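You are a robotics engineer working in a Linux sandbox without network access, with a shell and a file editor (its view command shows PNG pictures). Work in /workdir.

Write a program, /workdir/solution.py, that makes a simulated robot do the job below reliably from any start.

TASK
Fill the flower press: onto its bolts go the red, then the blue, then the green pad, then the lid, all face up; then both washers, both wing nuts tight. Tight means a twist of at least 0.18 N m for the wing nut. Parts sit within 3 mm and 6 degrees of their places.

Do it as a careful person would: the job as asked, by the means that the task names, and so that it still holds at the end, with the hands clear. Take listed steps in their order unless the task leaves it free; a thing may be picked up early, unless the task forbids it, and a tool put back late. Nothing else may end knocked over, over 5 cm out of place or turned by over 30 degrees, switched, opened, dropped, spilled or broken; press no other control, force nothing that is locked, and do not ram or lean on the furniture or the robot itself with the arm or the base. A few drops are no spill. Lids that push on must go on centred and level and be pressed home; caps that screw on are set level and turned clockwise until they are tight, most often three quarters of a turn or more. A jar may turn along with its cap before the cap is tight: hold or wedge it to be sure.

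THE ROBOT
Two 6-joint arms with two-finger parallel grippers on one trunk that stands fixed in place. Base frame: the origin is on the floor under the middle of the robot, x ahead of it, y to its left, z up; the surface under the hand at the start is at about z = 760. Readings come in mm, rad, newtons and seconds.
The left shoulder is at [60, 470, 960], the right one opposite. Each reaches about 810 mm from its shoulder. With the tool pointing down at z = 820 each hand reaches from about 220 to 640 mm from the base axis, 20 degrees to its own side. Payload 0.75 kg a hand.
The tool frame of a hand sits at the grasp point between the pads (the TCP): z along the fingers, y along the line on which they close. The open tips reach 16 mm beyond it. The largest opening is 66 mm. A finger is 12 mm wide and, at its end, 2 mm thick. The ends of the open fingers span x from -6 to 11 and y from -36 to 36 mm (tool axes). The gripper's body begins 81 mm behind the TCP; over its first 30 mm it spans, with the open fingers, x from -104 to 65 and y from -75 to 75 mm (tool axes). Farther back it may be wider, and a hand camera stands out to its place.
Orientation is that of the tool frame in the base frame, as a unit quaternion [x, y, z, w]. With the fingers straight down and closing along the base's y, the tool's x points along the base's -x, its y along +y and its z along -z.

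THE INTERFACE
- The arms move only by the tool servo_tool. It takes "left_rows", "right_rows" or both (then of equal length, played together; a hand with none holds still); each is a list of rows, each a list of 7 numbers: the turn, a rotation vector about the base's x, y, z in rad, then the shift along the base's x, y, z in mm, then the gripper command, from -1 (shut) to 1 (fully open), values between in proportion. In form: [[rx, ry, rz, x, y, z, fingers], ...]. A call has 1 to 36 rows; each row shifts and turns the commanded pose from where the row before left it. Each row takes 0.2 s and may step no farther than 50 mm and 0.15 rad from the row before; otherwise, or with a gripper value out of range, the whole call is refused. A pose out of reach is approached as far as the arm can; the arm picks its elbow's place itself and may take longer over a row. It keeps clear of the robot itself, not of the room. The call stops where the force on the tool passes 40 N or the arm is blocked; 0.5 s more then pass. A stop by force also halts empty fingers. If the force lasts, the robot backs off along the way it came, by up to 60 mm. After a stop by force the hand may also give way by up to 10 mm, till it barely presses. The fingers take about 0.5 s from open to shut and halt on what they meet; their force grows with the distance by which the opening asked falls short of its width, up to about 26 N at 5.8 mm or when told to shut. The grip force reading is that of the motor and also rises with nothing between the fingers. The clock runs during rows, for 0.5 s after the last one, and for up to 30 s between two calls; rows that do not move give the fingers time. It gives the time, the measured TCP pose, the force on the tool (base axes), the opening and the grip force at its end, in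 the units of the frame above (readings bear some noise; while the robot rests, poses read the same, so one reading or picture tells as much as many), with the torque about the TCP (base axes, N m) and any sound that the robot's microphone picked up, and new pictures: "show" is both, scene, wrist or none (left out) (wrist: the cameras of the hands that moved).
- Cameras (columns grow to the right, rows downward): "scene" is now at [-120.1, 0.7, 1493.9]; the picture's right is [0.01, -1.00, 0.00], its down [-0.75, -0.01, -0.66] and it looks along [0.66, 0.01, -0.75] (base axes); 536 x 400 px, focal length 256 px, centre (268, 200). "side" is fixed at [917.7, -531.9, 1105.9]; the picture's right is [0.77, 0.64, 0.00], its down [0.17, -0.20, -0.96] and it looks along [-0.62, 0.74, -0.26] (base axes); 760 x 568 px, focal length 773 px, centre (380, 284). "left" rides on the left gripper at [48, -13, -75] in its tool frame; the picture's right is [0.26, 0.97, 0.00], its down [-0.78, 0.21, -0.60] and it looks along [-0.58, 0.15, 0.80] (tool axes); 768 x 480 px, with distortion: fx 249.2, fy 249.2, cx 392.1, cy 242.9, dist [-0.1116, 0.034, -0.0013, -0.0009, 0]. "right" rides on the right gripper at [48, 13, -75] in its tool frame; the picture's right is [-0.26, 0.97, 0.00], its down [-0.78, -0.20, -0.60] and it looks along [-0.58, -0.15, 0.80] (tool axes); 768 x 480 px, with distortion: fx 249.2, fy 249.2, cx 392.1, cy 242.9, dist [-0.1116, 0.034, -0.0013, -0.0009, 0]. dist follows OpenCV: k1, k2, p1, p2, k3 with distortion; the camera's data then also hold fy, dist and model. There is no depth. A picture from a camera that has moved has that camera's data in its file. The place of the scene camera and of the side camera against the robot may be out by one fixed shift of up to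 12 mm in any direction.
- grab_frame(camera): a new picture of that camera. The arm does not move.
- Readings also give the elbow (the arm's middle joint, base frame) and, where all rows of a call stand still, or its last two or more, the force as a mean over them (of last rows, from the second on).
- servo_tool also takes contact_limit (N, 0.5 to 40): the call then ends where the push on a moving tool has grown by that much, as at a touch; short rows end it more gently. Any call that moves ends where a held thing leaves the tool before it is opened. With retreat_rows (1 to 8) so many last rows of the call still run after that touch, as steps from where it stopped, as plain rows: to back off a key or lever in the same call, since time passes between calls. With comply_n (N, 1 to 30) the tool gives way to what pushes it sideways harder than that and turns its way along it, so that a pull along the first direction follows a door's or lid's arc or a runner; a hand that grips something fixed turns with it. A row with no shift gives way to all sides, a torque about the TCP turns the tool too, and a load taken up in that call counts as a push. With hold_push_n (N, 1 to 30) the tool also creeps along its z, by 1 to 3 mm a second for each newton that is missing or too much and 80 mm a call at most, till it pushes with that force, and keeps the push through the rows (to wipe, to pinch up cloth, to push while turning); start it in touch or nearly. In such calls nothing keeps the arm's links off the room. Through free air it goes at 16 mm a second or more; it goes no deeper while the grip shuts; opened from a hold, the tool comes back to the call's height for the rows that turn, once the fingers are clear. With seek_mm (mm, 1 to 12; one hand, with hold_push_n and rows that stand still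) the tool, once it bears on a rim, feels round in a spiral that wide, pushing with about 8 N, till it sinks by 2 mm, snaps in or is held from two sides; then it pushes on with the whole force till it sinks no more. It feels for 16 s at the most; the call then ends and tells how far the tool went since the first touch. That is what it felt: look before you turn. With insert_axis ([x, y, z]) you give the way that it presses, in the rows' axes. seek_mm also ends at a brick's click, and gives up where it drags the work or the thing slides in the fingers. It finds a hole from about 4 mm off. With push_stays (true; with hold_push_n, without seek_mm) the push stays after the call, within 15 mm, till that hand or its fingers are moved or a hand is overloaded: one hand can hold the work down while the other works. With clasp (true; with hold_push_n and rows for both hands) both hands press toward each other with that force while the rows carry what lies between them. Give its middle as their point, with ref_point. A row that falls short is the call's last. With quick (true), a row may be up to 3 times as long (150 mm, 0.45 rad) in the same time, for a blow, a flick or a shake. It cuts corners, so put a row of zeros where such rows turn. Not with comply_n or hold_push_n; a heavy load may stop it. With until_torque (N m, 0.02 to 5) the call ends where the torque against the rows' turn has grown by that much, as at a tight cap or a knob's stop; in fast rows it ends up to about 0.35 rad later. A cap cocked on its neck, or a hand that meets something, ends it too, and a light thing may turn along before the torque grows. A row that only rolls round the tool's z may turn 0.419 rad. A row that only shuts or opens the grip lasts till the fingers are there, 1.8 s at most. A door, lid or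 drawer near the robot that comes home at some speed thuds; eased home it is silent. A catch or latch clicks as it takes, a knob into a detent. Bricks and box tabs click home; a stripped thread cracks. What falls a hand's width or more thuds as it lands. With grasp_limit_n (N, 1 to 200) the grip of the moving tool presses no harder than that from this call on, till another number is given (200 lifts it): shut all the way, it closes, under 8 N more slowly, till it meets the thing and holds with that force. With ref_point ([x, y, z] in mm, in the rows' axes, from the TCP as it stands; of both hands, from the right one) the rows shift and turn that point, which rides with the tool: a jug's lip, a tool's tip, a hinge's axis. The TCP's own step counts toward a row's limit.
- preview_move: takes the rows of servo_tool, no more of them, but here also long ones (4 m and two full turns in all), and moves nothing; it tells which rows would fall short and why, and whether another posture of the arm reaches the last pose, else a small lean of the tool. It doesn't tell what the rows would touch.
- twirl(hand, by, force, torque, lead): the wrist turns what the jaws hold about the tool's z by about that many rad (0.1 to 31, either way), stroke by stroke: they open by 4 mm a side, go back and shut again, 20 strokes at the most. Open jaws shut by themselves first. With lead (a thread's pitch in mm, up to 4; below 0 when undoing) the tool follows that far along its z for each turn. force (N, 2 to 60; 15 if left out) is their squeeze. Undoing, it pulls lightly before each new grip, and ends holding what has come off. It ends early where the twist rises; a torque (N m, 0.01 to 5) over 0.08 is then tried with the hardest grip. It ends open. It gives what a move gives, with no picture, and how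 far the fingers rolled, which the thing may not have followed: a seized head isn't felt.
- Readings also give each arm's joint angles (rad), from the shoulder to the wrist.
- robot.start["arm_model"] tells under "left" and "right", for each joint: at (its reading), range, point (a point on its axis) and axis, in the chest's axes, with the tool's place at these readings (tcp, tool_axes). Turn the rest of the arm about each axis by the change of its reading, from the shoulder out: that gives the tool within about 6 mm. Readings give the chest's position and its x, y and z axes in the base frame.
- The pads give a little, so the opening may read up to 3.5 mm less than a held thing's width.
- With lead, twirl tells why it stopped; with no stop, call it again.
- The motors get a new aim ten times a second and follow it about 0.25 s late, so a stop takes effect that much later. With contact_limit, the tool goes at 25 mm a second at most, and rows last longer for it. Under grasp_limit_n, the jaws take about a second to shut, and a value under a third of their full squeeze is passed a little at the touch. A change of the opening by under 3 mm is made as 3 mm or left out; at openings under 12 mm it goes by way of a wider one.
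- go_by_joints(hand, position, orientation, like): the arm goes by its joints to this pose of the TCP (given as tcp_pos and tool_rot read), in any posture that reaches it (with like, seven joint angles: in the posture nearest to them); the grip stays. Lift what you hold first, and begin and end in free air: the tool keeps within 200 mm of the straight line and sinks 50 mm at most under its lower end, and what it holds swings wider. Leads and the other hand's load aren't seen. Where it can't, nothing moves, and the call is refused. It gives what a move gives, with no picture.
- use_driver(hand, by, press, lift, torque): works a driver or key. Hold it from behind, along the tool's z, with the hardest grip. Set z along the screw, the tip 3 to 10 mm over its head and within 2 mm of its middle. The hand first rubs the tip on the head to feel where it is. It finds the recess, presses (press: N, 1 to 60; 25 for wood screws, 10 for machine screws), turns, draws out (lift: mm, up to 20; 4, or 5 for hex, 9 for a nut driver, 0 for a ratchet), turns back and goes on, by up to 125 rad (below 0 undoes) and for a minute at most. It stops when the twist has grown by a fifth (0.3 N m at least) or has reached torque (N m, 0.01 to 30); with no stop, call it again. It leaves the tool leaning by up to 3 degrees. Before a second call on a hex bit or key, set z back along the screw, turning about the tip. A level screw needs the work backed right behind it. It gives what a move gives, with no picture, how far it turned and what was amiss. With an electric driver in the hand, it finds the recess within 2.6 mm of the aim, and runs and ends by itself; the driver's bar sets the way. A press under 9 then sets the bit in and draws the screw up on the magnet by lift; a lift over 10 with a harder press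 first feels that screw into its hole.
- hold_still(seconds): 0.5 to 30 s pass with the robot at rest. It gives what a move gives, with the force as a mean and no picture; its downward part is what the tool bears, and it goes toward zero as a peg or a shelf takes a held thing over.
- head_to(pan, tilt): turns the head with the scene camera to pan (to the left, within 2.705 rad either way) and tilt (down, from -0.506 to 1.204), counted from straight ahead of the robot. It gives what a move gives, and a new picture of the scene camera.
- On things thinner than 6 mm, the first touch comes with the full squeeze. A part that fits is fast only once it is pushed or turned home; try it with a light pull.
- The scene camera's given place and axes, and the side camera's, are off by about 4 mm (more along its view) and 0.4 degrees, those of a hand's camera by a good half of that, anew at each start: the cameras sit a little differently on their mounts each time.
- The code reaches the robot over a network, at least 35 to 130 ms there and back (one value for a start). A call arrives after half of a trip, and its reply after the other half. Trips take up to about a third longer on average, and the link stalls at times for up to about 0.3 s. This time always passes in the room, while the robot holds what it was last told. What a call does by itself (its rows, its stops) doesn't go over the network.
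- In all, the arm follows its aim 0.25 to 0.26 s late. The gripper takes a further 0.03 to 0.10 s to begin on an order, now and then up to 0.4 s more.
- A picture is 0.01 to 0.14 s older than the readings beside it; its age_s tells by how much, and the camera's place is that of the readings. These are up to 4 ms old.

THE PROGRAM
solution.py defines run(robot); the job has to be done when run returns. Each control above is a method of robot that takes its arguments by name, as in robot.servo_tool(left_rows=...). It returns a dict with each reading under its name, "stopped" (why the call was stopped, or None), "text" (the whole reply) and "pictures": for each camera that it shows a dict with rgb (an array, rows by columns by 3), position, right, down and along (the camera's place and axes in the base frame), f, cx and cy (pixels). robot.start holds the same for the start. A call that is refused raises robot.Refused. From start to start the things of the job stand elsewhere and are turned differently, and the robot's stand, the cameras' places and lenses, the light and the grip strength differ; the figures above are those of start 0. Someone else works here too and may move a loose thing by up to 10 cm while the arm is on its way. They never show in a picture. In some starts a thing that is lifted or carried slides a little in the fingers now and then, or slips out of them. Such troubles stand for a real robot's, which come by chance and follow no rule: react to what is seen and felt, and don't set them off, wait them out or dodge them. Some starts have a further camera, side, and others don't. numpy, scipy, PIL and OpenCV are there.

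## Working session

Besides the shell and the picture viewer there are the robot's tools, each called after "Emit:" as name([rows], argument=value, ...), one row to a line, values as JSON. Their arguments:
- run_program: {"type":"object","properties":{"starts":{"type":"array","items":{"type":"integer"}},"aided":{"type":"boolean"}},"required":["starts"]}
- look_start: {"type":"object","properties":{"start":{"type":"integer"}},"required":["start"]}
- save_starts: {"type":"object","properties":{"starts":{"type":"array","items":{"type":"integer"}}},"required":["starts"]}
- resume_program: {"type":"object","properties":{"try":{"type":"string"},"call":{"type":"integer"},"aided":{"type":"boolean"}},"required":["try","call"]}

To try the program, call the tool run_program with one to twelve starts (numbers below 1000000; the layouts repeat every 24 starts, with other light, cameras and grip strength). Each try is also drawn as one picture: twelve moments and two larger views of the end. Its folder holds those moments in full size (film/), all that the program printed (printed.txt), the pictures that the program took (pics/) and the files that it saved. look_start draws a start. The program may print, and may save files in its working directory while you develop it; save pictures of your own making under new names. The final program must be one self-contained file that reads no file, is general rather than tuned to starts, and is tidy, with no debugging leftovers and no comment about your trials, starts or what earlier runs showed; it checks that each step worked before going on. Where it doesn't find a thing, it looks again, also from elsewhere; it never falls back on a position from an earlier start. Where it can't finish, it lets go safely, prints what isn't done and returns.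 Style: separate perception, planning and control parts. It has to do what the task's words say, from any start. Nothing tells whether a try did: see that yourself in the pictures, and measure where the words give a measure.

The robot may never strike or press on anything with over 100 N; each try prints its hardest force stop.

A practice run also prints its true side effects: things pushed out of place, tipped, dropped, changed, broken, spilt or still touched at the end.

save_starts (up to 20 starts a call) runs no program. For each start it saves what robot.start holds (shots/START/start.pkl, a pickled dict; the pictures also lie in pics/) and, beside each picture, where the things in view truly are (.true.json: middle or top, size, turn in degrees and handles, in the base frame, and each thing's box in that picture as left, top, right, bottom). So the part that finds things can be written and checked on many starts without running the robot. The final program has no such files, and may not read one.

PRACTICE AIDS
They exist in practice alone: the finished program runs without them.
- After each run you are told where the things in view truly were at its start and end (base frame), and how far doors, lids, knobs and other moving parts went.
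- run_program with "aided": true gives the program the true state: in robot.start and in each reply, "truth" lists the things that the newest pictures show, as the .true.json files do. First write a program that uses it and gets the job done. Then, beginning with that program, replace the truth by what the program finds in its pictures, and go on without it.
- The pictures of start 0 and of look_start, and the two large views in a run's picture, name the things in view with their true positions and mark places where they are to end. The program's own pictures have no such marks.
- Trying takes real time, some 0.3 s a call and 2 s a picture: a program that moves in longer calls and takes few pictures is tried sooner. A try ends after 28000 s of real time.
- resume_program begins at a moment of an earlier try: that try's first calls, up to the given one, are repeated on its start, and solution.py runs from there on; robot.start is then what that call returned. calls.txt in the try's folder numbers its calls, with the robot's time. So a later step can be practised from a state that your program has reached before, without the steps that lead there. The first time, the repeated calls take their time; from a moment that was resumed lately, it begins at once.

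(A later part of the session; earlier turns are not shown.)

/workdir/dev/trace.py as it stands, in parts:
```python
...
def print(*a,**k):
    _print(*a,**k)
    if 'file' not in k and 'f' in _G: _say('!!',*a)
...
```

Emit:
run_program(starts=[204,228,252,203,227,186,187,188,189,190,191,192])

```text
start 204: the program ran to its end; ended at 1745 s after 875 calls; force stops 0; side effects: none; picture: runs/053_start204/film.png
truly, at the start (base frame, mm): flower press base middle [439.0, 100.0, 794.0], turned -92.0 degrees; poppy pad middle [284.0, -4.0, 777.0], turned -89.0 degrees; cornflower pad middle [358.0, 212.0, 777.0], turned -89.0 degrees; blotter pad middle [280.0, 210.0, 777.0], turned -89.0 degrees; flower press lid middle [452.0, -35.0, 774.0], turned 177.0 degrees; thick washer middle [466.0, 219.0, 763.0], turned -97.0 degrees; thick washer middle [461.0, -167.0, 763.0], turned 112.0 degrees; wing nut middle [525.0, 200.0, 766.0], turned -44.0 degrees; wing nut middle [308.0, -144.0, 766.0], turned -13.0 degrees; drying board middle [321.0, 104.0, 766.0], turned -89.0 degrees
truly, at the end (base frame, mm): flower press base middle [439.0, 101.0, 794.0], turned -92.0 degrees; poppy pad middle [439.0, 101.0, 778.0], turned -92.0 degrees; cornflower pad middle [438.0, 102.0, 787.0], turned 88.0 degrees; blotter pad middle [438.0, 102.0, 796.0], turned 88.0 degrees; flower press lid middle [438.0, 102.0, 807.0], turned -92.0 degrees; thick washer middle [441.0, 175.0, 816.0], turned -39.0 degrees; thick washer middle [436.0, 28.0, 816.0], turned 80.0 degrees; wing nut middle [442.0, 175.0, 829.0], turned -36.0 degrees; wing nut middle [436.0, 27.0, 829.0], turned -113.0 degrees; round brush middle [564.0, -475.0, 775.0], turned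 90.0 degrees; drying board middle [321.0, 104.0, 766.0], turned -89.0 degrees
truly, parts that move: sketchbook cover turns from 0 (shut) to 180 (open) degrees: 180 at the start, 180 to 180 on the way, 180 at the end; painted page turns from 0 (shut) to 180 (open) degrees: -0 at the start, -0 to -0 on the way, -0 at the end
Setback in 'put the lid on': the lid is no longer where it was
The press is filled and both wing nuts are tight.

start 228: the program ran to its end; ended at 1697 s after 900 calls; force stops 0; side effects: none; picture: runs/053_start228/film.png
truly, at the start (base frame, mm): flower press base middle [439.0, 100.0, 794.0], turned -92.0 degrees; poppy pad middle [284.0, -4.0, 777.0], turned -89.0 degrees; cornflower pad middle [358.0, 212.0, 777.0], turned -89.0 degrees; blotter pad middle [280.0, 210.0, 777.0], turned -89.0 degrees; flower press lid middle [452.0, -35.0, 774.0], turned 177.0 degrees; thick washer middle [466.0, 219.0, 763.0], turned -97.0 degrees; thick washer middle [461.0, -167.0, 763.0], turned 112.0 degrees; wing nut middle [525.0, 200.0, 766.0], turned -44.0 degrees; wing nut middle [308.0, -144.0, 766.0], turned -13.0 degrees; drying board middle [321.0, 104.0, 766.0], turned -89.0 degrees
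truly, at the end (base frame, mm): flower press base middle [442.0, 94.0, 794.0], turned -93.0 degrees; poppy pad middle [442.0, 93.0, 778.0], turned -93.0 degrees; cornflower pad middle [442.0, 93.0, 787.0], turned 87.0 degrees; blotter pad middle [442.0, 93.0, 796.0], turned 87.0 degrees; flower press lid middle [442.0, 93.0, 807.0], turned 87.0 degrees; thick washer middle [446.0, 168.0, 816.0], turned -72.0 degrees; thick washer middle [439.0, 20.0, 816.0], turned 79.0 degrees; wing nut middle [446.0, 168.0, 829.0], turned -54.0 degrees; wing nut middle [439.0, 20.0, 829.0], turned -139.0 degrees; round brush middle [564.0, -475.0, 775.0], turned 90.0 degrees; drying board middle [321.0, 104.0, 766.0], turned -89.0 degrees
truly, parts that move: sketchbook cover turns from 0 (shut) to 180 (open) degrees: 180 at the start, 180 to 180 on the way, 180 at the end; painted page turns from 0 (shut) to 180 (open) degrees: -0 at the start, -0 to -0 on the way, -0 at the end
Setback in 'find the parts': the views don't agree
The press is filled and both wing nuts are tight.

start 252: the program ran to its end; ended at 1679 s after 905 calls; force stops 0; side effects: none; picture: runs/053_start252/film.png
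truly, at the start (base frame, mm): flower press base middle [439.0, 100.0, 794.0], turned -92.0 degrees; poppy pad middle [284.0, -4.0, 777.0], turned -89.0 degrees; cornflower pad middle [358.0, 212.0, 777.0], turned -89.0 degrees; blotter pad middle [280.0, 210.0, 777.0], turned -89.0 degrees; flower press lid middle [452.0, -35.0, 774.0], turned 177.0 degrees; thick washer middle [466.0, 219.0, 763.0], turned -97.0 degrees; thick washer middle [461.0, -167.0, 763.0], turned 112.0 degrees; wing nut middle [525.0, 200.0, 766.0], turned -44.0 degrees; wing nut middle [308.0, -144.0, 766.0], turned -13.0 degrees; drying board middle [321.0, 104.0, 766.0], turned -89.0 degrees
truly, at the end (base frame, mm): flower press base middle [435.0, 101.0, 794.0], turned -92.0 degrees; poppy pad middle [435.0, 100.0, 778.0], turned -92.0 degrees; cornflower pad middle [435.0, 101.0, 787.0], turned 88.0 degrees; blotter pad middle [436.0, 101.0, 796.0], turned 88.0 degrees; flower press lid middle [434.0, 101.0, 807.0], turned 88.0 degrees; thick washer middle [437.0, 175.0, 816.0], turned -38.0 degrees; thick washer middle [433.0, 28.0, 816.0], turned 81.0 degrees; wing nut middle [437.0, 175.0, 829.0], turned -40.0 degrees; wing nut middle [432.0, 27.0, 829.0], turned -137.0 degrees; round brush middle [564.0, -475.0, 775.0], turned 90.0 degrees; drying board middle [321.0, 104.0, 766.0], turned -89.0 degrees
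truly, parts that move: sketchbook cover turns from 0 (shut) to 180 (open) degrees: 180 at the start, 180 to 180 on the way, 180 at the end; painted page turns from 0 (shut) to 180 (open) degrees: -0 at the start, -0 to -0 on the way, -0 at the end
The press is filled and both wing nuts are tight.

start 203: the program ran to its end; ended at 1818 s after 982 calls; force stops 0; side effects: none; picture: runs/053_start203/film.png
truly, at the start (base frame, mm): flower press base middle [491.0, 126.0, 794.0], turned -88.0 degrees; poppy pad middle [338.0, 5.0, 777.0], turned -90.0 degrees; cornflower pad middle [416.0, 219.0, 777.0], turned -90.0 degrees; blotter pad middle [338.0, 219.0, 777.0], turned -90.0 degrees; flower press lid middle [416.0, 5.0, 779.0], turned -90.0 degrees; thick washer middle [502.0, 257.0, 763.0], turned -91.0 degrees; thick washer middle [430.0, -197.0, 763.0], turned -153.0 degrees; wing nut middle [593.0, 193.0, 766.0], turned 82.0 degrees; wing nut middle [497.0, -67.0, 766.0], turned -140.0 degrees; drying board middle [377.0, 112.0, 766.0], turned -90.0 degrees; sketchbook cover middle [749.0, -240.0, 762.0], turned to 180.0 degrees (shut 0.0, open 180.0); round brush middle [614.0, -475.0, 775.0], turned 90.0 degrees
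truly, at the end (base frame, mm): flower press base middle [486.0, 127.0, 794.0], turned -90.0 degrees; poppy pad middle [486.0, 127.0, 778.0], turned -90.0 degrees; cornflower pad middle [486.0, 126.0, 787.0], turned 90.0 degrees; blotter pad middle [487.0, 127.0, 796.0], turned 90.0 degrees; flower press lid middle [486.0, 128.0, 807.0], turned -90.0 degrees; thick washer middle [486.0, 202.0, 816.0], turned -54.0 degrees; thick washer middle [487.0, 54.0, 816.0], turned -38.0 degrees; wing nut middle [486.0, 201.0, 829.0], turned -59.0 degrees; wing nut middle [487.0, 53.0, 829.0], turned 58.0 degrees; drying board middle [377.0, 112.0, 766.0], turned -90.0 degrees; round brush middle [614.0, -475.0, 775.0], turned 90.0 degrees
truly, parts that move: sketchbook cover turns from 0 (shut) to 180 (open) degrees: 180 at the start, 180 to 180 on the way, 180 at the end; painted page turns from 0 (shut) to 180 (open) degrees: -0 at the start, -0 to -0 on the way, -0 at the end
Setback in 'stand the wing nuts up': the wing nut is no longer where it was
The press is filled and both wing nuts are tight.

start 227: the program ran to its end; ended at 1812 s after 909 calls; force stops 0; side effects: none; picture: runs/053_start227/film.png
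truly, at the start (base frame, mm): flower press base middle [491.0, 126.0, 794.0], turned -88.0 degrees; poppy pad middle [338.0, 5.0, 777.0], turned -90.0 degrees; cornflower pad middle [416.0, 219.0, 777.0], turned -90.0 degrees; blotter pad middle [338.0, 219.0, 777.0], turned -90.0 degrees; flower press lid middle [416.0, 5.0, 779.0], turned -90.0 degrees; thick washer middle [502.0, 257.0, 763.0], turned -91.0 degrees; thick washer middle [430.0, -197.0, 763.0], turned -153.0 degrees; wing nut middle [593.0, 193.0, 766.0], turned 82.0 degrees; wing nut middle [497.0, -67.0, 766.0], turned -140.0 degrees; drying board middle [377.0, 112.0, 766.0], turned -90.0 degrees
truly, at the end (base frame, mm): flower press base middle [487.0, 126.0, 794.0], turned -89.0 degrees; poppy pad middle [487.0, 125.0, 778.0], turned -89.0 degrees; cornflower pad middle [486.0, 125.0, 787.0], turned 91.0 degrees; blotter pad middle [487.0, 126.0, 796.0], turned 91.0 degrees; flower press lid middle [487.0, 125.0, 807.0], turned -89.0 degrees; thick washer middle [486.0, 201.0, 816.0], turned -50.0 degrees; thick washer middle [487.0, 52.0, 816.0], turned -36.0 degrees; wing nut middle [485.0, 200.0, 829.0], turned -66.0 degrees; wing nut middle [488.0, 52.0, 829.0], turned 38.0 degrees; drying board middle [377.0, 112.0, 766.0], turned -90.0 degrees; round brush middle [614.0, -475.0, 775.0], turned 90.0 degrees
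truly, parts that move: sketchbook cover turns from 0 (shut) to 180 (open) degrees: 180 at the start, 180 to 180 on the way, 180 at the end; painted page turns from 0 (shut) to 180 (open) degrees: -0 at the start, -0 to -0 on the way, -0 at the end
The press is filled and both wing nuts are tight.

start 186: the program ran to its end; ended at 1795 s after 932 calls; force stops 0; side effects: none; picture: runs/053_start186/film.png
truly, at the start (base frame, mm): flower press base middle [448.0, 72.0, 794.0], turned -78.0 degrees; poppy pad middle [282.0, -65.0, 777.0], turned -89.0 degrees; cornflower pad middle [357.0, 150.0, 777.0], turned -89.0 degrees; blotter pad middle [279.0, 149.0, 777.0], turned -89.0 degrees; flower press lid middle [360.0, -64.0, 779.0], turned -89.0 degrees; thick washer middle [445.0, 199.0, 763.0], turned -75.0 degrees; thick washer middle [401.0, -199.0, 763.0], turned 13.0 degrees; wing nut middle [591.0, 13.0, 766.0], turned 155.0 degrees; wing nut middle [446.0, -96.0, 766.0], turned -15.0 degrees; drying board middle [319.0, 42.0, 766.0], turned -89.0 degrees
truly, at the end (base frame, mm): flower press base middle [450.0, 74.0, 794.0], turned -78.0 degrees; poppy pad middle [451.0, 73.0, 778.0], turned -78.0 degrees; cornflower pad middle [450.0, 74.0, 787.0], turned 102.0 degrees; blotter pad middle [450.0, 73.0, 796.0], turned 102.0 degrees; flower press lid middle [450.0, 73.0, 807.0], turned -78.0 degrees; thick washer middle [435.0, 147.0, 816.0], turned -35.0 degrees; thick washer middle [465.0, 2.0, 816.0], turned 98.0 degrees; wing nut middle [435.0, 146.0, 829.0], turned -53.0 degrees; wing nut middle [465.0, 2.0, 829.0], turned -106.0 degrees; round brush middle [564.0, -525.0, 775.0], turned 90.0 degrees
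truly, parts that move: sketchbook cover turns from 0 (shut) to 180 (open) degrees: 180 at the start, 180 to 180 on the way, 180 at the end; painted page turns from 0 (shut) to 180 (open) degrees: -0 at the start, -0 to -0 on the way, -0 at the end; craft dryer switch slides from 0 (shut) to 12 (open) mm: 0 at the start, 0 to 0 on the way, 0 at the end
Setback in 'stand the wing nuts up': the left hand is held up
Setback in 'tighten the right wing nut': the wing nut is no longer where it was
The press is filled and both wing nuts are tight.

start 187: the program ran to its end; ended at 1637 s after 835 calls; force stops 0; side effects: none; picture: runs/053_start187/film.png
truly, at the start (base frame, mm): flower press base middle [452.0, 117.0, 794.0], turned -81.0 degrees; poppy pad middle [289.0, -25.0, 777.0], turned -90.0 degrees; cornflower pad middle [366.0, 189.0, 777.0], turned -90.0 degrees; blotter pad middle [288.0, 189.0, 777.0], turned -90.0 degrees; flower press lid middle [367.0, -25.0, 779.0], turned -90.0 degrees; thick washer middle [435.0, 255.0, 763.0], turned -80.0 degrees; thick washer middle [427.0, -76.0, 763.0], turned -99.0 degrees; wing nut middle [501.0, 280.0, 766.0], turned -139.0 degrees; wing nut middle [352.0, -168.0, 766.0], turned -31.0 degrees; drying board middle [328.0, 82.0, 766.0], turned -90.0 degrees; sketchbook cover middle [699.0, -240.0, 762.0], turned to 180.0 degrees (shut 0.0, open 180.0)
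truly, at the end (base frame, mm): flower press base middle [450.0, 122.0, 794.0], turned -81.0 degrees; poppy pad middle [450.0, 122.0, 778.0], turned -81.0 degrees; cornflower pad middle [450.0, 122.0, 787.0], turned 99.0 degrees; blotter pad middle [451.0, 121.0, 796.0], turned 99.0 degrees; flower press lid middle [451.0, 121.0, 807.0], turned -81.0 degrees; thick washer middle [438.0, 196.0, 816.0], turned -59.0 degrees; thick washer middle [462.0, 50.0, 816.0], turned -151.0 degrees; wing nut middle [438.0, 195.0, 829.0], turned -52.0 degrees; wing nut middle [461.0, 49.0, 829.0], turned -133.0 degrees; round brush middle [564.0, -475.0, 775.0], turned 90.0 degrees; drying board middle [328.0, 82.0, 766.0], turned -90.0 degrees
truly, parts that move: sketchbook cover turns from 0 (shut) to 180 (open) degrees: 180 at the start, 180 to 180 on the way, 180 at the end; painted page turns from 0 (shut) to 180 (open) degrees: -0 at the start, -0 to -0 on the way, -0 at the end
The press is filled and both wing nuts are tight.

start 188: the program ran to its end; ended at 1662 s after 848 calls; force stops 0; side effects: none; picture: runs/053_start188/film.png
truly, at the start (base frame, mm): flower press base middle [442.0, 112.0, 794.0], turned -90.0 degrees; poppy pad middle [280.0, -31.0, 777.0], turned -92.0 degrees; cornflower pad middle [364.0, 181.0, 777.0], turned -92.0 degrees; blotter pad middle [286.0, 183.0, 777.0], turned -92.0 degrees; flower press lid middle [386.0, -134.0, 775.0], turned 89.0 degrees; thick washer middle [431.0, 241.0, 763.0], turned 8.0 degrees; thick washer middle [443.0, -154.0, 763.0], turned -137.0 degrees; wing nut middle [544.0, 128.0, 766.0], turned 124.0 degrees; wing nut middle [452.0, -77.0, 766.0], turned 53.0 degrees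; drying board middle [322.0, 75.0, 766.0], turned -92.0 degrees
truly, at the end (base frame, mm): flower press base middle [442.0, 113.0, 794.0], turned -91.0 degrees; poppy pad middle [442.0, 113.0, 778.0], turned -91.0 degrees; cornflower pad middle [443.0, 113.0, 787.0], turned 90.0 degrees; blotter pad middle [443.0, 112.0, 796.0], turned 89.0 degrees; flower press lid middle [443.0, 112.0, 807.0], turned 89.0 degrees; thick washer middle [443.0, 186.0, 816.0], turned 53.0 degrees; thick washer middle [442.0, 39.0, 816.0], turned -56.0 degrees; wing nut middle [443.0, 187.0, 829.0], turned -49.0 degrees; wing nut middle [441.0, 39.0, 829.0], turned -138.0 degrees; round brush middle [564.0, -475.0, 775.0], turned 90.0 degrees; drying board middle [322.0, 75.0, 766.0], turned -92.0 degrees
truly, parts that move: sketchbook cover turns from 0 (shut) to 180 (open) degrees: 180 at the start, 180 to 180 on the way, 180 at the end; painted page turns from 0 (shut) to 180 (open) degrees: -0 at the start, -0 to -0 on the way, -0 at the end
The press is filled and both wing nuts are tight.

start 189: the program ran to its end; ended at 1674 s after 871 calls; force stops 0; side effects: none; picture: runs/053_start189/film.png
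truly, at the start (base frame, mm): flower press base middle [445.0, 69.0, 794.0], turned -99.0 degrees; poppy pad middle [278.0, 6.0, 777.0], turned -91.0 degrees; cornflower pad middle [359.0, 219.0, 777.0], turned -91.0 degrees; blotter pad middle [281.0, 220.0, 777.0], turned -91.0 degrees; flower press lid middle [356.0, 5.0, 779.0], turned -91.0 degrees; thick washer middle [469.0, 213.0, 763.0], turned -102.0 degrees; thick washer middle [460.0, -55.0, 763.0], turned 130.0 degrees; wing nut middle [649.0, 198.0, 766.0], turned -23.0 degrees; wing nut middle [457.0, -127.0, 766.0], turned -129.0 degrees; drying board middle [318.0, 112.0, 766.0], turned -91.0 degrees
truly, at the end (base frame, mm): flower press base middle [443.0, 71.0, 794.0], turned -98.0 degrees; poppy pad middle [443.0, 71.0, 778.0], turned -98.0 degrees; cornflower pad middle [443.0, 71.0, 787.0], turned 81.0 degrees; blotter pad middle [443.0, 70.0, 796.0], turned 81.0 degrees; flower press lid middle [443.0, 71.0, 807.0], turned -99.0 degrees; thick washer middle [454.0, 144.0, 816.0], turned 73.0 degrees; thick washer middle [433.0, -2.0, 816.0], turned 119.0 degrees; wing nut middle [454.0, 144.0, 829.0], turned 127.0 degrees; wing nut middle [433.0, -2.0, 829.0], turned 29.0 degrees; round brush middle [564.0, -475.0, 775.0], turned 90.0 degrees; drying board middle [319.0, 112.0, 766.0], turned -91.0 degrees
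truly, parts that move: sketchbook cover turns from 0 (shut) to 180 (open) degrees: 180 at the start, 180 to 180 on the way, 180 at the end; painted page turns from 0 (shut) to 180 (open) degrees: -0 at the start, -0 to -0 on the way, -0 at the end; top art cabinet drawer slides from 0 (shut) to 415 (open) mm: 0 at the start, 0 to 0 on the way, 0 at the end
Setback in 'put the left washer on': stopped in row 7 (left hand): the held thing left the tool; the commanded pose is now the measured one
Setback in 'stand the wing nuts up': the wing nut is no longer where it was
The press is filled and both wing nuts are tight.

start 190: the program ran to its end; ended at 1602 s after 833 calls; force stops 0; side effects: none; picture: runs/053_start190/film.png
truly, at the start (base frame, mm): flower press base middle [463.0, 115.0, 794.0], turned -91.0 degrees; poppy pad middle [288.0, 5.0, 777.0], turned -90.0 degrees; cornflower pad middle [366.0, 219.0, 777.0], turned -90.0 degrees; blotter pad middle [288.0, 219.0, 777.0], turned -90.0 degrees; flower press lid middle [407.0, -183.0, 766.0], turned 159.0 degrees; thick washer middle [468.0, 246.0, 763.0], turned -94.0 degrees; thick washer middle [424.0, -3.0, 763.0], turned -82.0 degrees; wing nut middle [579.0, 265.0, 766.0], turned 13.0 degrees; wing nut middle [462.0, -60.0, 766.0], turned -89.0 degrees; drying board middle [327.0, 112.0, 766.0], turned -90.0 degrees; sketchbook cover middle [699.0, -240.0, 762.0], turned to 180.0 degrees (shut 0.0, open 180.0); round brush middle [564.0, -475.0, 775.0], turned 90.0 degrees; large paper block middle [755.0, -15.0, 765.0], turned -87.0 degrees
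truly, at the end (base frame, mm): flower press base middle [461.0, 117.0, 794.0], turned -91.0 degrees; poppy pad middle [461.0, 116.0, 778.0], turned -91.0 degrees; cornflower pad middle [461.0, 116.0, 787.0], turned 89.0 degrees; blotter pad middle [461.0, 117.0, 796.0], turned 89.0 degrees; flower press lid middle [460.0, 117.0, 807.0], turned 89.0 degrees; thick washer middle [462.0, 190.0, 816.0], turned -52.0 degrees; thick washer middle [459.0, 43.0, 816.0], turned -127.0 degrees; wing nut middle [462.0, 191.0, 829.0], turned -47.0 degrees; wing nut middle [459.0, 43.0, 829.0], turned -117.0 degrees; drying board middle [327.0, 112.0, 766.0], turned -90.0 degrees; round brush middle [564.0, -475.0, 775.0], turned 90.0 degrees
truly, parts that move: sketchbook cover turns from 0 (shut) to 180 (open) degrees: 180 at the start, 180 to 180 on the way, 180 at the end; painted page turns from 0 (shut) to 180 (open) degrees: -0 at the start, -0 to -0 on the way, -0 at the end
The press is filled and both wing nuts are tight.

start 191: the program ran to its end; ended at 1665 s after 859 calls; force stops 0; side effects: none; picture: runs/053_start191/film.png
truly, at the start (base frame, mm): flower press base middle [465.0, 71.0, 794.0], turned -82.0 degrees; poppy pad middle [292.0, -66.0, 777.0], turned -91.0 degrees; cornflower pad middle [372.0, 148.0, 777.0], turned -91.0 degrees; blotter pad middle [294.0, 148.0, 777.0], turned -91.0 degrees; flower press lid middle [370.0, -66.0, 779.0], turned -91.0 degrees; thick washer middle [454.0, 192.0, 763.0], turned -103.0 degrees; thick washer middle [473.0, -116.0, 763.0], turned -172.0 degrees; wing nut middle [590.0, 296.0, 766.0], turned -79.0 degrees; wing nut middle [470.0, -200.0, 766.0], turned -178.0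 degrees; drying board middle [332.0, 41.0, 766.0], turned -91.0 degrees
truly, at the end (base frame, mm): flower press base middle [468.0, 69.0, 794.0], turned -84.0 degrees; poppy pad middle [468.0, 70.0, 778.0], turned -84.0 degrees; cornflower pad middle [469.0, 69.0, 787.0], turned 96.0 degrees; blotter pad middle [467.0, 70.0, 796.0], turned 96.0 degrees; flower press lid middle [467.0, 70.0, 807.0], turned -84.0 degrees; thick washer middle [460.0, 143.0, 816.0], turned -62.0 degrees; thick washer middle [476.0, -4.0, 816.0], turned -120.0 degrees; wing nut middle [460.0, 143.0, 829.0], turned -37.0 degrees; wing nut middle [476.0, -4.0, 829.0], turned -139.0 degrees; round brush middle [564.0, -475.0, 775.0], turned 90.0 degrees
truly, parts that move: sketchbook cover turns from 0 (shut) to 180 (open) degrees: 180 at the start, 180 to 180 on the way, 180 at the end; painted page turns from 0 (shut) to 180 (open) degrees: -0 at the start, -0 to -0 on the way, -0 at the end; top art cabinet drawer slides from 0 (shut) to 415 (open) mm: 0 at the start, 0 to 0 on the way, 0 at the end
Setback in 'stand the wing nuts up': the wing nut is no longer where it was
The press is filled and both wing nuts are tight.

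start 192: the program ran to its end; ended at 2895 s after 1448 calls; force stops 0; side effects: none; picture: runs/053_start192/film.png
truly, at the start (base frame, mm): flower press base middle [499.0, 78.0, 794.0], turned -88.0 degrees; poppy pad middle [334.0, -28.0, 777.0], turned -92.0 degrees; cornflower pad middle [419.0, 183.0, 777.0], turned -92.0 degrees; blotter pad middle [341.0, 186.0, 777.0], turned -92.0 degrees; flower press lid middle [412.0, -31.0, 779.0], turned -92.0 degrees; thick washer middle [511.0, 203.0, 763.0], turned 162.0 degrees; thick washer middle [487.0, -74.0, 763.0], turned 23.0 degrees; wing nut middle [626.0, 215.0, 766.0], turned 102.0 degrees; wing nut middle [445.0, -202.0, 766.0], turned 110.0 degrees; drying board middle [377.0, 77.0, 766.0], turned -92.0 degrees
truly, at the end (base frame, mm): flower press base middle [490.0, 83.0, 794.0], turned -84.0 degrees; poppy pad middle [489.0, 82.0, 778.0], turned -84.0 degrees; cornflower pad middle [528.0, 72.0, 779.0], turned 96.0 degrees; blotter pad middle [543.0, 76.0, 779.0], turned 96.0 degrees; flower press lid middle [412.0, -31.0, 779.0], turned -92.0 degrees; thick washer middle [511.0, 203.0, 763.0], turned 162.0 degrees; thick washer middle [487.0, -74.0, 763.0], turned 23.0 degrees; wing nut middle [626.0, 215.0, 766.0], turned 102.0 degrees; wing nut middle [445.0, -202.0, 766.0], turned 110.0 degrees; round brush middle [614.0, -525.0, 775.0], turned 90.0 degrees; drying board middle [377.0, 77.0, 766.0], turned -92.0 degrees
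truly, parts that move: sketchbook cover turns from 0 (shut) to 180 (open) degrees: 180 at the start, 180 to 180 on the way, 180 at the end; painted page turns from 0 (shut) to 180 (open) degrees: -0 at the start, -0 to -0 on the way, -0 at the end; top art cabinet drawer slides from 0 (shut) to 415 (open) mm: 0 at the start, 0 to 0 on the way, 0 at the end
Setback in 'put the green pad on': the press is no longer where it was
Setback in 'put the green pad on': the press is not in sight
Setback in 'put the green pad on': the press is not in sight
Setback in 'put the green pad on': the press is not in sight
Setback in 'put the green pad on': the press is not in sight
Setback in 'put the green pad on': the press is not in sight
Setback in 'put the green pad on': the press is not in sight
Setback in 'put the green pad on': the press is not in sight
Setback in 'put the green pad on': the press is not in sight
Setback in 'put the green pad on': the press is not in sight
Not done: put the green pad on; put the lid on; find both washers; put the left washer on; put the right washer on; find both wing nuts; stand the wing nuts up; tighten the right wing nut; tighten the left wing nut; slide the press back to its place
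```

```bash
cd /workdir; sed -n '/put the red pad on/,$p' runs/053_start192/trace.txt | cut -c1-175 | head -120
```

```text
  71   143 == put the red pad on cpu 43
  71   143 pick left red pad (330.0 -26.9 773.0 y88.4 t0.1) stacking_grips c0.2 lean 10/10 goal (494.2 80.6 774.0 y92.4 t0.1)
  76   180  _follow -> red pad Slab 0.87 n171 d[ 0.51 -0.06 -0.52  0.11  0.   -0.09]
  79   183  _follow -> red pad Slab 0.85 n172 d[ 0.   -0.56 -0.02  0.11  0.01  0.  ]
  82   188  _lower_around -> miss [ 0.11  0.18 -0.86  0.12 -0.02 -0.02]
  83   189  shut_on -> True 49.0
  87   198 held_pose -> [-0.7   0.07 -0.18  0.04  0.26 -0.04] False
  87   198 _follow -> press Press 0.78 n91 d[-0.31 -0.84 -0.29 -0.21 -0.27  0.05]
  87   198 _follow -> press Bolt 0.79 n39 d[-0.1   0.19  0.    0.07  0.08  0.04]
  87   198 _follow -> press Bolt 0.93 n21 d[-0.12 -0.24  0.28 -0.06  0.03 -0.07]
  90   203 held_pose -> [-0.75  0.11 -0.16 -0.05  0.26  0.02] False
  90   203 _follow -> press Press 0.75 n125 d[ 0.3  -0.14  0.44 -0.1   0.33 -0.37]
  90   203 _follow -> press Bolt 0.70 n52 d[ 0.29  0.01  0.04  0.04  0.03 -0.12]
  90   203 _follow -> press Bolt 0.89 n38 d[ 0.04  0.02  0.    0.02 -0.04  0.02]
  94   215 _touch_down -> landing [ 0.34  0.25 -0.2 ] miss [ 1.52 -1.66  7.3  -0.37 -0.56  0.28] F[-3.4  2.1 -1.6]
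  96   216 held_pose -> [-0.69  0.07 -0.19  0.15  0.27 -0.06] False
  96   216 _depths_on -> [6.35 7.41]
  96   216 _depths_on -> [6.35 7.41]
  99   220 held_pose -> [-0.67  0.07 -0.27  0.04  0.28 -0.03] False
  99   220 _depths_on -> [13.4  14.39]
  99   220 _sinks_on -> True
 101   226 let_go (492.8 81.6 779.1 y92.1 t0.3)
 105   232 _follow -> red pad Slab 0.86 n168 d[ 0.92  0.01  0.31  0.17  0.06 -0.22]
 105   232 == put the blue pad on cpu 46
 105   232 pick left blue pad (414.0 185.3 773.1 y88.4 t0.0) stacking_grips c0.2 lean 15/15 goal (493.9 80.3 783.0 y-87.7 t0.1)
 109   242  _follow -> blue pad Slab 0.92 n167 d[ 0.17  0.24 -0.16 -0.22 -0.16  0.  ]
 112   245  _follow -> blue pad Slab 0.88 n170 d[-0.17  0.56  0.23 -0.1  -0.16  0.06]
 114   248  _lower_around -> miss [-0.01 -0.26  0.21 -0.04 -0.06  0.04]
 115   250  shut_on -> True 49.0
 120   263 held_pose -> [-0.98  0.1  -0.11  0.2   0.27 -0.08] False
 120   263 _follow -> press Press 0.80 n83 d[-1.96  1.91 -2.96  0.71 -0.71 -0.98]
 120   263 _follow -> press Bolt 0.82 n39 d[-0.5   0.54  0.22 -0.06 -0.11  0.17]
 120   263 _follow -> press Bolt 0.88 n14 d[-1.46  0.02 -0.03 -0.01 -0.03 -0.73]
 123   269 held_pose -> [-1.    0.11 -0.03  0.24  0.24 -0.1 ] False
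 123   269 _follow -> press Press 0.74 n116 d[ 1.22  1.36  1.63 -0.09 -0.33 -0.41]
 123   269 _follow -> press Bolt 0.68 n47 d[ 0.89  0.85  0.55 -0.09  0.09 -0.29]
 123   269 _follow -> press Bolt 0.81 n32 d[-0.19 -0.21  0.25 -0.05  0.01 -0.07]
 128   282 _touch_down -> landing [ 0.38 -0.12 -0.15] miss [ 1.6  -1.27  8.48 -0.24 -0.16  0.1 ] F[-1.2  0.9 -0.4]
 130   283 held_pose -> [-1.02  0.1  -0.12  0.24  0.3  -0.08] False
 130   283 _depths_on -> [7.74 8.46]
 130   283 _depths_on -> [7.74 8.46]
 133   287 held_pose -> [-1.03  0.09 -0.14  0.19  0.29 -0.07] False
 133   287 _depths_on -> [16.37 17.73]
 133   287 _sinks_on -> True
 134   290 let_go (491.6 83.4 789.4 y-88.4 t0.5)
 138   296 _follow -> blue pad Slab 0.89 n162 d[ 0.12 -0.51  0.61  0.16  0.12 -0.01]
 138   296 == put the green pad on cpu 50
 138   296 pick left green pad (336.0 187.3 772.9 y88.4 t0.0) stacking_grips c0.2 lean 15/15 goal (493.4 81.9 792.0 y-88.0 t0.1)
 142   306  _follow -> green pad Slab 0.90 n167 d[ 0.07  0.69  0.05 -0.21 -0.09 -0.02]
 145   309  _follow -> green pad Slab 0.87 n171 d[ 0.15  0.78 -0.17 -0.14 -0.18  0.04]
 148   314  _lower_around -> miss [ 0.45  0.09  0.53 -0.14 -0.04 -0.09]
 149   316  shut_on -> True 49.0
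 154   329 held_pose -> [-0.35  0.11  0.29  0.3   0.1  -0.16] False
 154   329 _follow -> press Press 0.50 n81 d[-2.81 -1.1  -0.99  0.21 -0.21 -0.81]
 154   329 _follow -> press Bolt None
 154   329 _follow -> press Bolt 0.78 n12 d[-3.27  0.23  0.22 -0.03 -0.12 -1.24]
 157   335 held_pose -> [-0.48  0.13  0.21  0.51  0.2  -0.18] False
 157   335 _follow -> press Press 0.72 n104 d[ 0.48  1.55 -0.28 -0.57 -0.49 -0.92]
 157   335 _follow -> press Bolt 0.42 n39 d[-0.97 -1.21 -0.47 -0.04 -0.03  0.34]
 157   335 _follow -> press Bolt 0.77 n26 d[ 0.39  0.29 -0.32  0.05  0.01  0.16]
 160   346 _touch_down -> landing [-0.27  0.63  0.33] miss [-0.71 -0.89 -0.93 -0.27  0.38 -0.19] F[-0.4  2.   4.7]
 162   347 held_pose -> [-0.27  0.09  0.17  0.47  0.13 -0.2 ] False
 162   347 _depths_on -> [-1.16 -0.65]
 162   347 _depths_on -> [-1.16 -0.65]
 163   348 best -> [ 0.   -1.28  0.  ]
 168   357 _touch_down -> landing [ 0.01  0.09 -0.08] miss [-1.05  0.13 -0.82 -0.23  0.17  0.06] F[0.3 1.2 8.2]
 170   358 held_pose -> [-0.45  0.1   0.16  0.4   0.23 -0.16] False
 170   358 _depths_on -> [-1.95 -1.13]
 170   358 _depths_on -> [-1.95 -1.13]
 171   360 best -> [1.6  0.96 0.  ]
 174   366 _touch_down -> landing [-0.29  0.56 -0.07] miss [-0.73 -0.74 -0.36 -0.24  0.15 -0.01] F[-0.6  0.1  5.7]
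 176   367 held_pose -> [-0.29  0.09  0.03  0.4   0.32 -0.14] False
 176   367 _depths_on -> [-2.01 -1.16]
 176   367 _depths_on -> [-2.01 -1.16]
 177   369 best -> [-2.24 -0.32  0.  ]
 181   376 _touch_down -> landing [ 0.07  0.28 -0.13] miss [-0.38  0.09  0.14  0.29 -0.12  0.11] F[-1.   1.4  6.9]
 183   377 held_pose -> [-0.26  0.1   0.14  0.39  0.83 -0.13] False
 183   377 _depths_on -> [-1.56 -1.03]
 183   377 _depths_on -> [-1.56 -1.03]
 188   385 held_pose -> [-0.45  0.14  0.21  0.26  0.89 -0.06] False
 188   385 _follow -> press Press 0.65 n81 d[-2.24  0.81 -3.64  0.36 -0.99 -0.69]
 188   385 _follow -> press Bolt 0.72 n36 d[-0.8   0.8   0.38 -0.05 -0.13  0.29]
 188   385 _follow -> press Bolt 0.78 n11 d[-2.31  0.07 -0.05 -0.02 -0.08 -1.23]
 191   390 held_pose -> [-0.64  0.18  0.37  0.18  0.89 -0.06] False
 191   390 _follow -> press Press 0.69 n105 d[ 2.12  1.42  2.45 -0.37 -0.34 -0.46]
 191   390 _follow -> press Bolt 0.49 n39 d[-1.15 -1.16 -0.76 -0.08 -0.04  0.39]
 191   390 _follow -> press Bolt 0.75 n26 d[ 1.3   0.14  0.43 -0.16  0.08  0.66]
 191   390 best -> [ 2.24 -0.96  0.  ]
 195   402 _touch_down -> landing [ 0.02 -0.17 -0.01] miss [-0.41 -0.68 -1.63 -0.32  0.23  0.13] F[-1.8  1.2  0.2]
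 197   404 held_pose -> [-0.3   0.12  0.05  0.37  1.04 -0.09] False
 197   404 _depths_on -> [-3.77 -2.87]
 197   404 _depths_on -> [-3.77 -2.87]
 198   405 best -> [-0.96  2.56  0.  ]
 205   417 _touch_down -> landing [-0.06  0.65  0.06] miss [ 0.8  -1.8   7.93 -0.51 -0.57 -0.04] F[-0.7  0.1 -2. ]
 207   418 held_pose -> [-0.38  0.13  0.13  0.28  1.52 -0.06] False
 207   418 _depths_on -> [4.66 7.24]
 207   418 _depths_on -> [4.66 7.24]
 210   422 held_pose -> [-0.43  0.13  0.15  0.28  1.54 -0.06] False
 210   422 _depths_on -> [12.1  14.77]
 210   422 _sinks_on -> True
 213   429 let_go (491.9 82.7 799.8 y-88.3 t0.3)
 217   434 _follow -> green pad Slab 0.86 n160 d[0.01 0.35 3.1  0.07 0.33 0.05]
 217   434 inspect green pad [492.01  82.99 803.75]
 227   451  print_share -> green 1.00
 227   451  print_share -> green 1.00
 227   451  print_share -> green 1.00
 227   451  _accept -> green pad True 0.80 (492.0 83.8 795.0 y-88.2 t0.4)
 227   451 inspect press [490.15  81.53 791.93]
 236   466  _accept -> press True 0.57 (492.0 84.6 760.0 y91.9 t0.8)
 236   466 pick left green pad (492.0 83.8 795.0 y-88.2 t0.4) stacking_grips c0.1 lean 15/15 goal (491.6 84.7 792.0 y-88.1 t0.8)
 241   474  _follow -> green pad Slab 0.84 n159 d[ 0.27 -1.03 -0.63 -0.1  -0.03 -0.06]
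 244   477  _follow -> green pad Slab 0.84 n161 d[-0.03  0.15  0.42  0.08 -0.01  0.08]
 246   480  _lower_around -> miss [-0.14 -0.25 -0.44  0.03  0.01 -0.14]
 247   482  shut_on -> True 49.3
 251   488 held_pose -> [-0.26  0.16 -0.38 -0.19 -0.1   0.14] False
 251   488 _follow -> press Press None
 251   488 _follow -> press Bolt 0.82 n34 d[-0.81 -0.88  1.04  0.22  0.23  0.16]
 251   488 _follow -> press Bolt 0.79 n14 d[-1.44 -0.12  0.72 -0.12  0.06 -0.88]
 254   494 held_pose -> [-0.3   0.19 -0.33 -0.2  -0.08  0.15] False
 254   494 _follow -> press Press None
```

View /workdir/runs/053_start192/film.png

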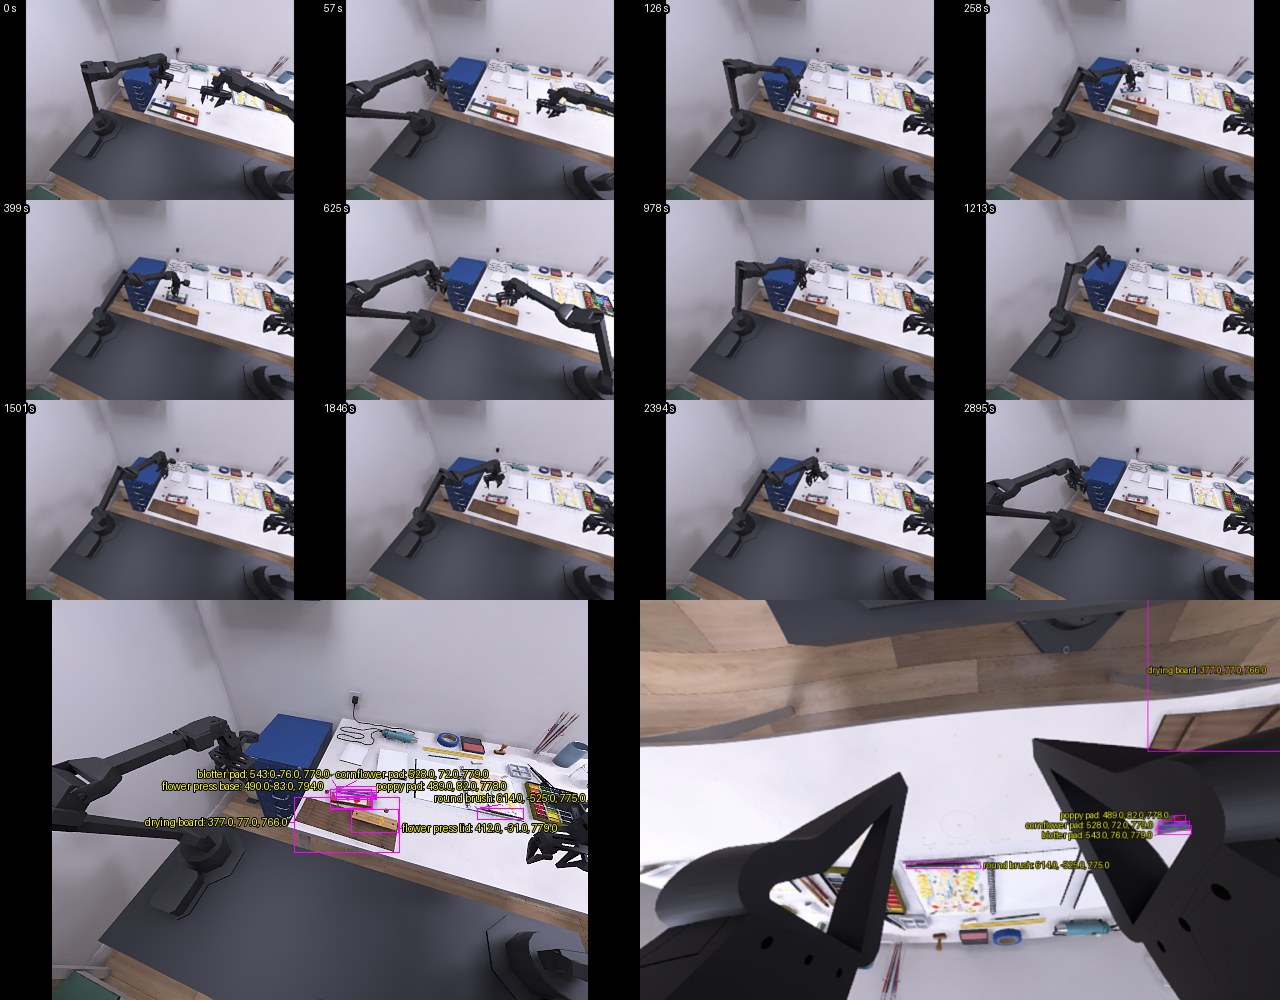

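```bash
cd /workdir; sed -n '/put the red pad on/,$p' runs/053_start192/trace.txt | cut -c1-175 | sed -n 120,140p; cat dev/mm.py; cat dev/logwrap.py; cat dev/rl.py; python3 dev/mm.py runs/053_start192 217 262
```

```text
 254   494 _follow -> press Press None
 254   494 _follow -> press Bolt None
 254   494 _follow -> press Bolt None
 254   494 !! Setback in 'put the green pad on': the press is no longer where it was
 256   499 reset_aim -> left False
 262   516 let_go (501.1 74.3 837.8 y-88.2 t3.8)
 264   521 inspect green pad [500.75  74.82 799.  ]
 265   522  reset_aim -> left False
 275   540  print_share -> green 1.00
 275   540  print_share -> green 1.00
 275   540  print_share -> green 1.00
 275   540  _accept -> green pad True 0.81 (535.9 78.4 777.3 y96.4 t36.3)
 275   540 inspect press [490.58  83.9  792.01]
 284   562  _accept -> press False 0.37 (492.7 61.3 760.0 y96.3 t0.0)
 284   562 _accept -> press False 0.40 (491.3 70.7 760.1 y96.3 t0.1)
 284   562 _accept -> press False 0.37 (492.7 61.3 760.0 y96.3 t0.0)
 284   562 inspect press [502. 117. 798.]
 293   583  _accept -> press False 0.00 None
 330   649 _accept -> press False 0.00 None
 330   649 _accept -> press False 0.00 None
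 330   649 inspect press [499.  99. 798.]
"mm.py RUNDIR from to [step]: montage of whole wrist pictures"
import sys,glob,cv2,numpy as np,re,json
a,b=int(sys.argv[2]),int(sys.argv[3]); ims=[]
fs=sorted(glob.glob('runs/%s/pics/*.png'%sys.argv[1]),key=lambda f:int(re.search(r'/(\d+)_[a-z]+\.png',f)[1]))
fs=[f for f in fs if a<=int(re.search(r'/(\d+)_[a-z]+\.png',f)[1])<=b][::int(sys.argv[4]) if len(sys.argv)>4 else 1]
for f in fs:
    j=json.load(open(f[:-3]+'json'))
    im=cv2.resize(cv2.imread(f)[20:380,150:630],(360,270),interpolation=cv2.INTER_AREA); cv2.putText(im,f.split('/')[-1][:-7]+' %.0f %.0f %.0f'%tuple(j['position']),(5,18),0,.55,(0,0,255),2); ims.append(im)
while len(ims)%5: ims.append(ims[0]*0)
cv2.imwrite('viz/a.png',np.vstack([np.hstack(ims[i:i+5]) for i in range(0,len(ims),5)]))

import pickle as _pk, cv2 as _cv
class _Log:
    def __init__(s, robot):
        s._r=robot; s.Refused=robot.Refused; s.start=robot.start; s._f=open('log.pkl','wb'); s.n=0; s.truth=robot.start.get('truth')
        s._put('start',{},robot.start)
    def _put(s,name,kw,r):
        d=dict(r); d['text']=d.get('text','')[:260]
        if 'truth' in r: s.truth=r['truth']
        d['pictures']={c:{**{k:v for k,v in p.items() if k!='rgb'},'png':_cv.imencode('.png',p['rgb'],[_cv.IMWRITE_PNG_COMPRESSION,1])[1]} for c,p in r.get('pictures',{}).items()}
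        _pk.dump((name,kw,d),s._f); s._f.flush(); s.n+=1
    def __getattr__(s,name):
        f=getattr(s._r,name)
        def g(**kw):
            try: r=f(**kw)
            except s.Refused as e: s._put(name,kw,{'refused':str(e)}); raise
            s._put(name,kw,r); return r
        return g
import pickle,cv2,numpy as np,glob
def load(run,rgb=True):
    p=glob.glob(f'/workdir/runs/{run}{"" if run.endswith("/") else "*/"}log.pkl')[0]
    out=[]
    with open(p,'rb') as f:
        while True:
            try: out.append(pickle.load(f))
            except Exception: break
    if rgb:
        for n,kw,d in out:
            for p in d['pictures'].values(): dec(p)
    return out
def dec(p):
    if 'rgb' not in p: p['rgb']=cv2.imdecode(p['png'],1)
    return p
def save(name,rgb): cv2.imwrite('/workdir/viz/'+name,np.ascontiguousarray(rgb[...,::-1]))
def tile(ims,n):
    h=max(i.shape[0] for i in ims);w=max(i.shape[1] for i in ims)
    o=np.zeros((h*((len(ims)+n-1)//n),w*n,3),np.uint8)
    for k,i in enumerate(ims): o[k//n*h:k//n*h+i.shape[0],k%n*w:k%n*w+i.shape[1]]=i
    return oTraceback (most recent call last):
  File "/workdir/dev/mm.py", line 10, in <module>
    cv2.imwrite('viz/a.png',np.vstack([np.hstack(ims[i:i+5]) for i in range(0,len(ims),5)]))
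                            ~~~~~~~~~^^^^^^^^^^^^^^^^^^^^^^^^^^^^^^^^^^^^^^^^^^^^^^^^^^^^^^
    return _nx.concatenate(arrs, 0, dtype=dtype, casting=casting)
           ~~~~~~~~~~~~~~~^^^^^^^^^^^^^^^^^^^^^^^^^^^^^^^^^^^^^^^
ValueError: need at least one array to concatenate
```

View /workdir/viz/a.png

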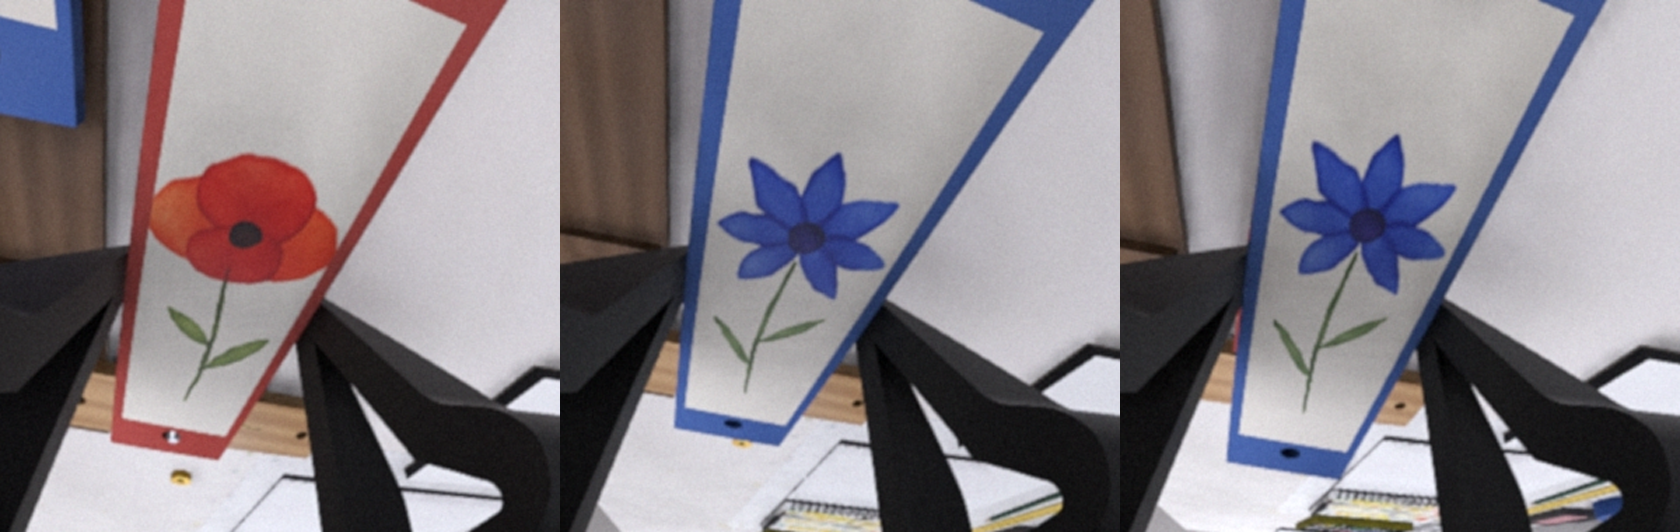

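```bash
cd /workdir; python3 dev/mm.py 053_start192 215 275 && python3 - <<'E'
import glob
print(sorted(glob.glob('/workdir/runs/053_start192/pics/2[1-7]*.png')))
E
```

```text
['/workdir/runs/053_start192/pics/215_left.png', '/workdir/runs/053_start192/pics/221_left.png', '/workdir/runs/053_start192/pics/224_left.png', '/workdir/runs/053_start192/pics/231_left.png', '/workdir/runs/053_start192/pics/241_left.png', '/workdir/runs/053_start192/pics/245_left.png', '/workdir/runs/053_start192/pics/252_left.png', '/workdir/runs/053_start192/pics/256_left.png', '/workdir/runs/053_start192/pics/260_left.png', '/workdir/runs/053_start192/pics/263_left.png', '/workdir/runs/053_start192/pics/266_left.png', '/workdir/runs/053_start192/pics/269_left.png', '/workdir/runs/053_start192/pics/272_left.png', '/workdir/runs/053_start192/pics/278_left.png']
```

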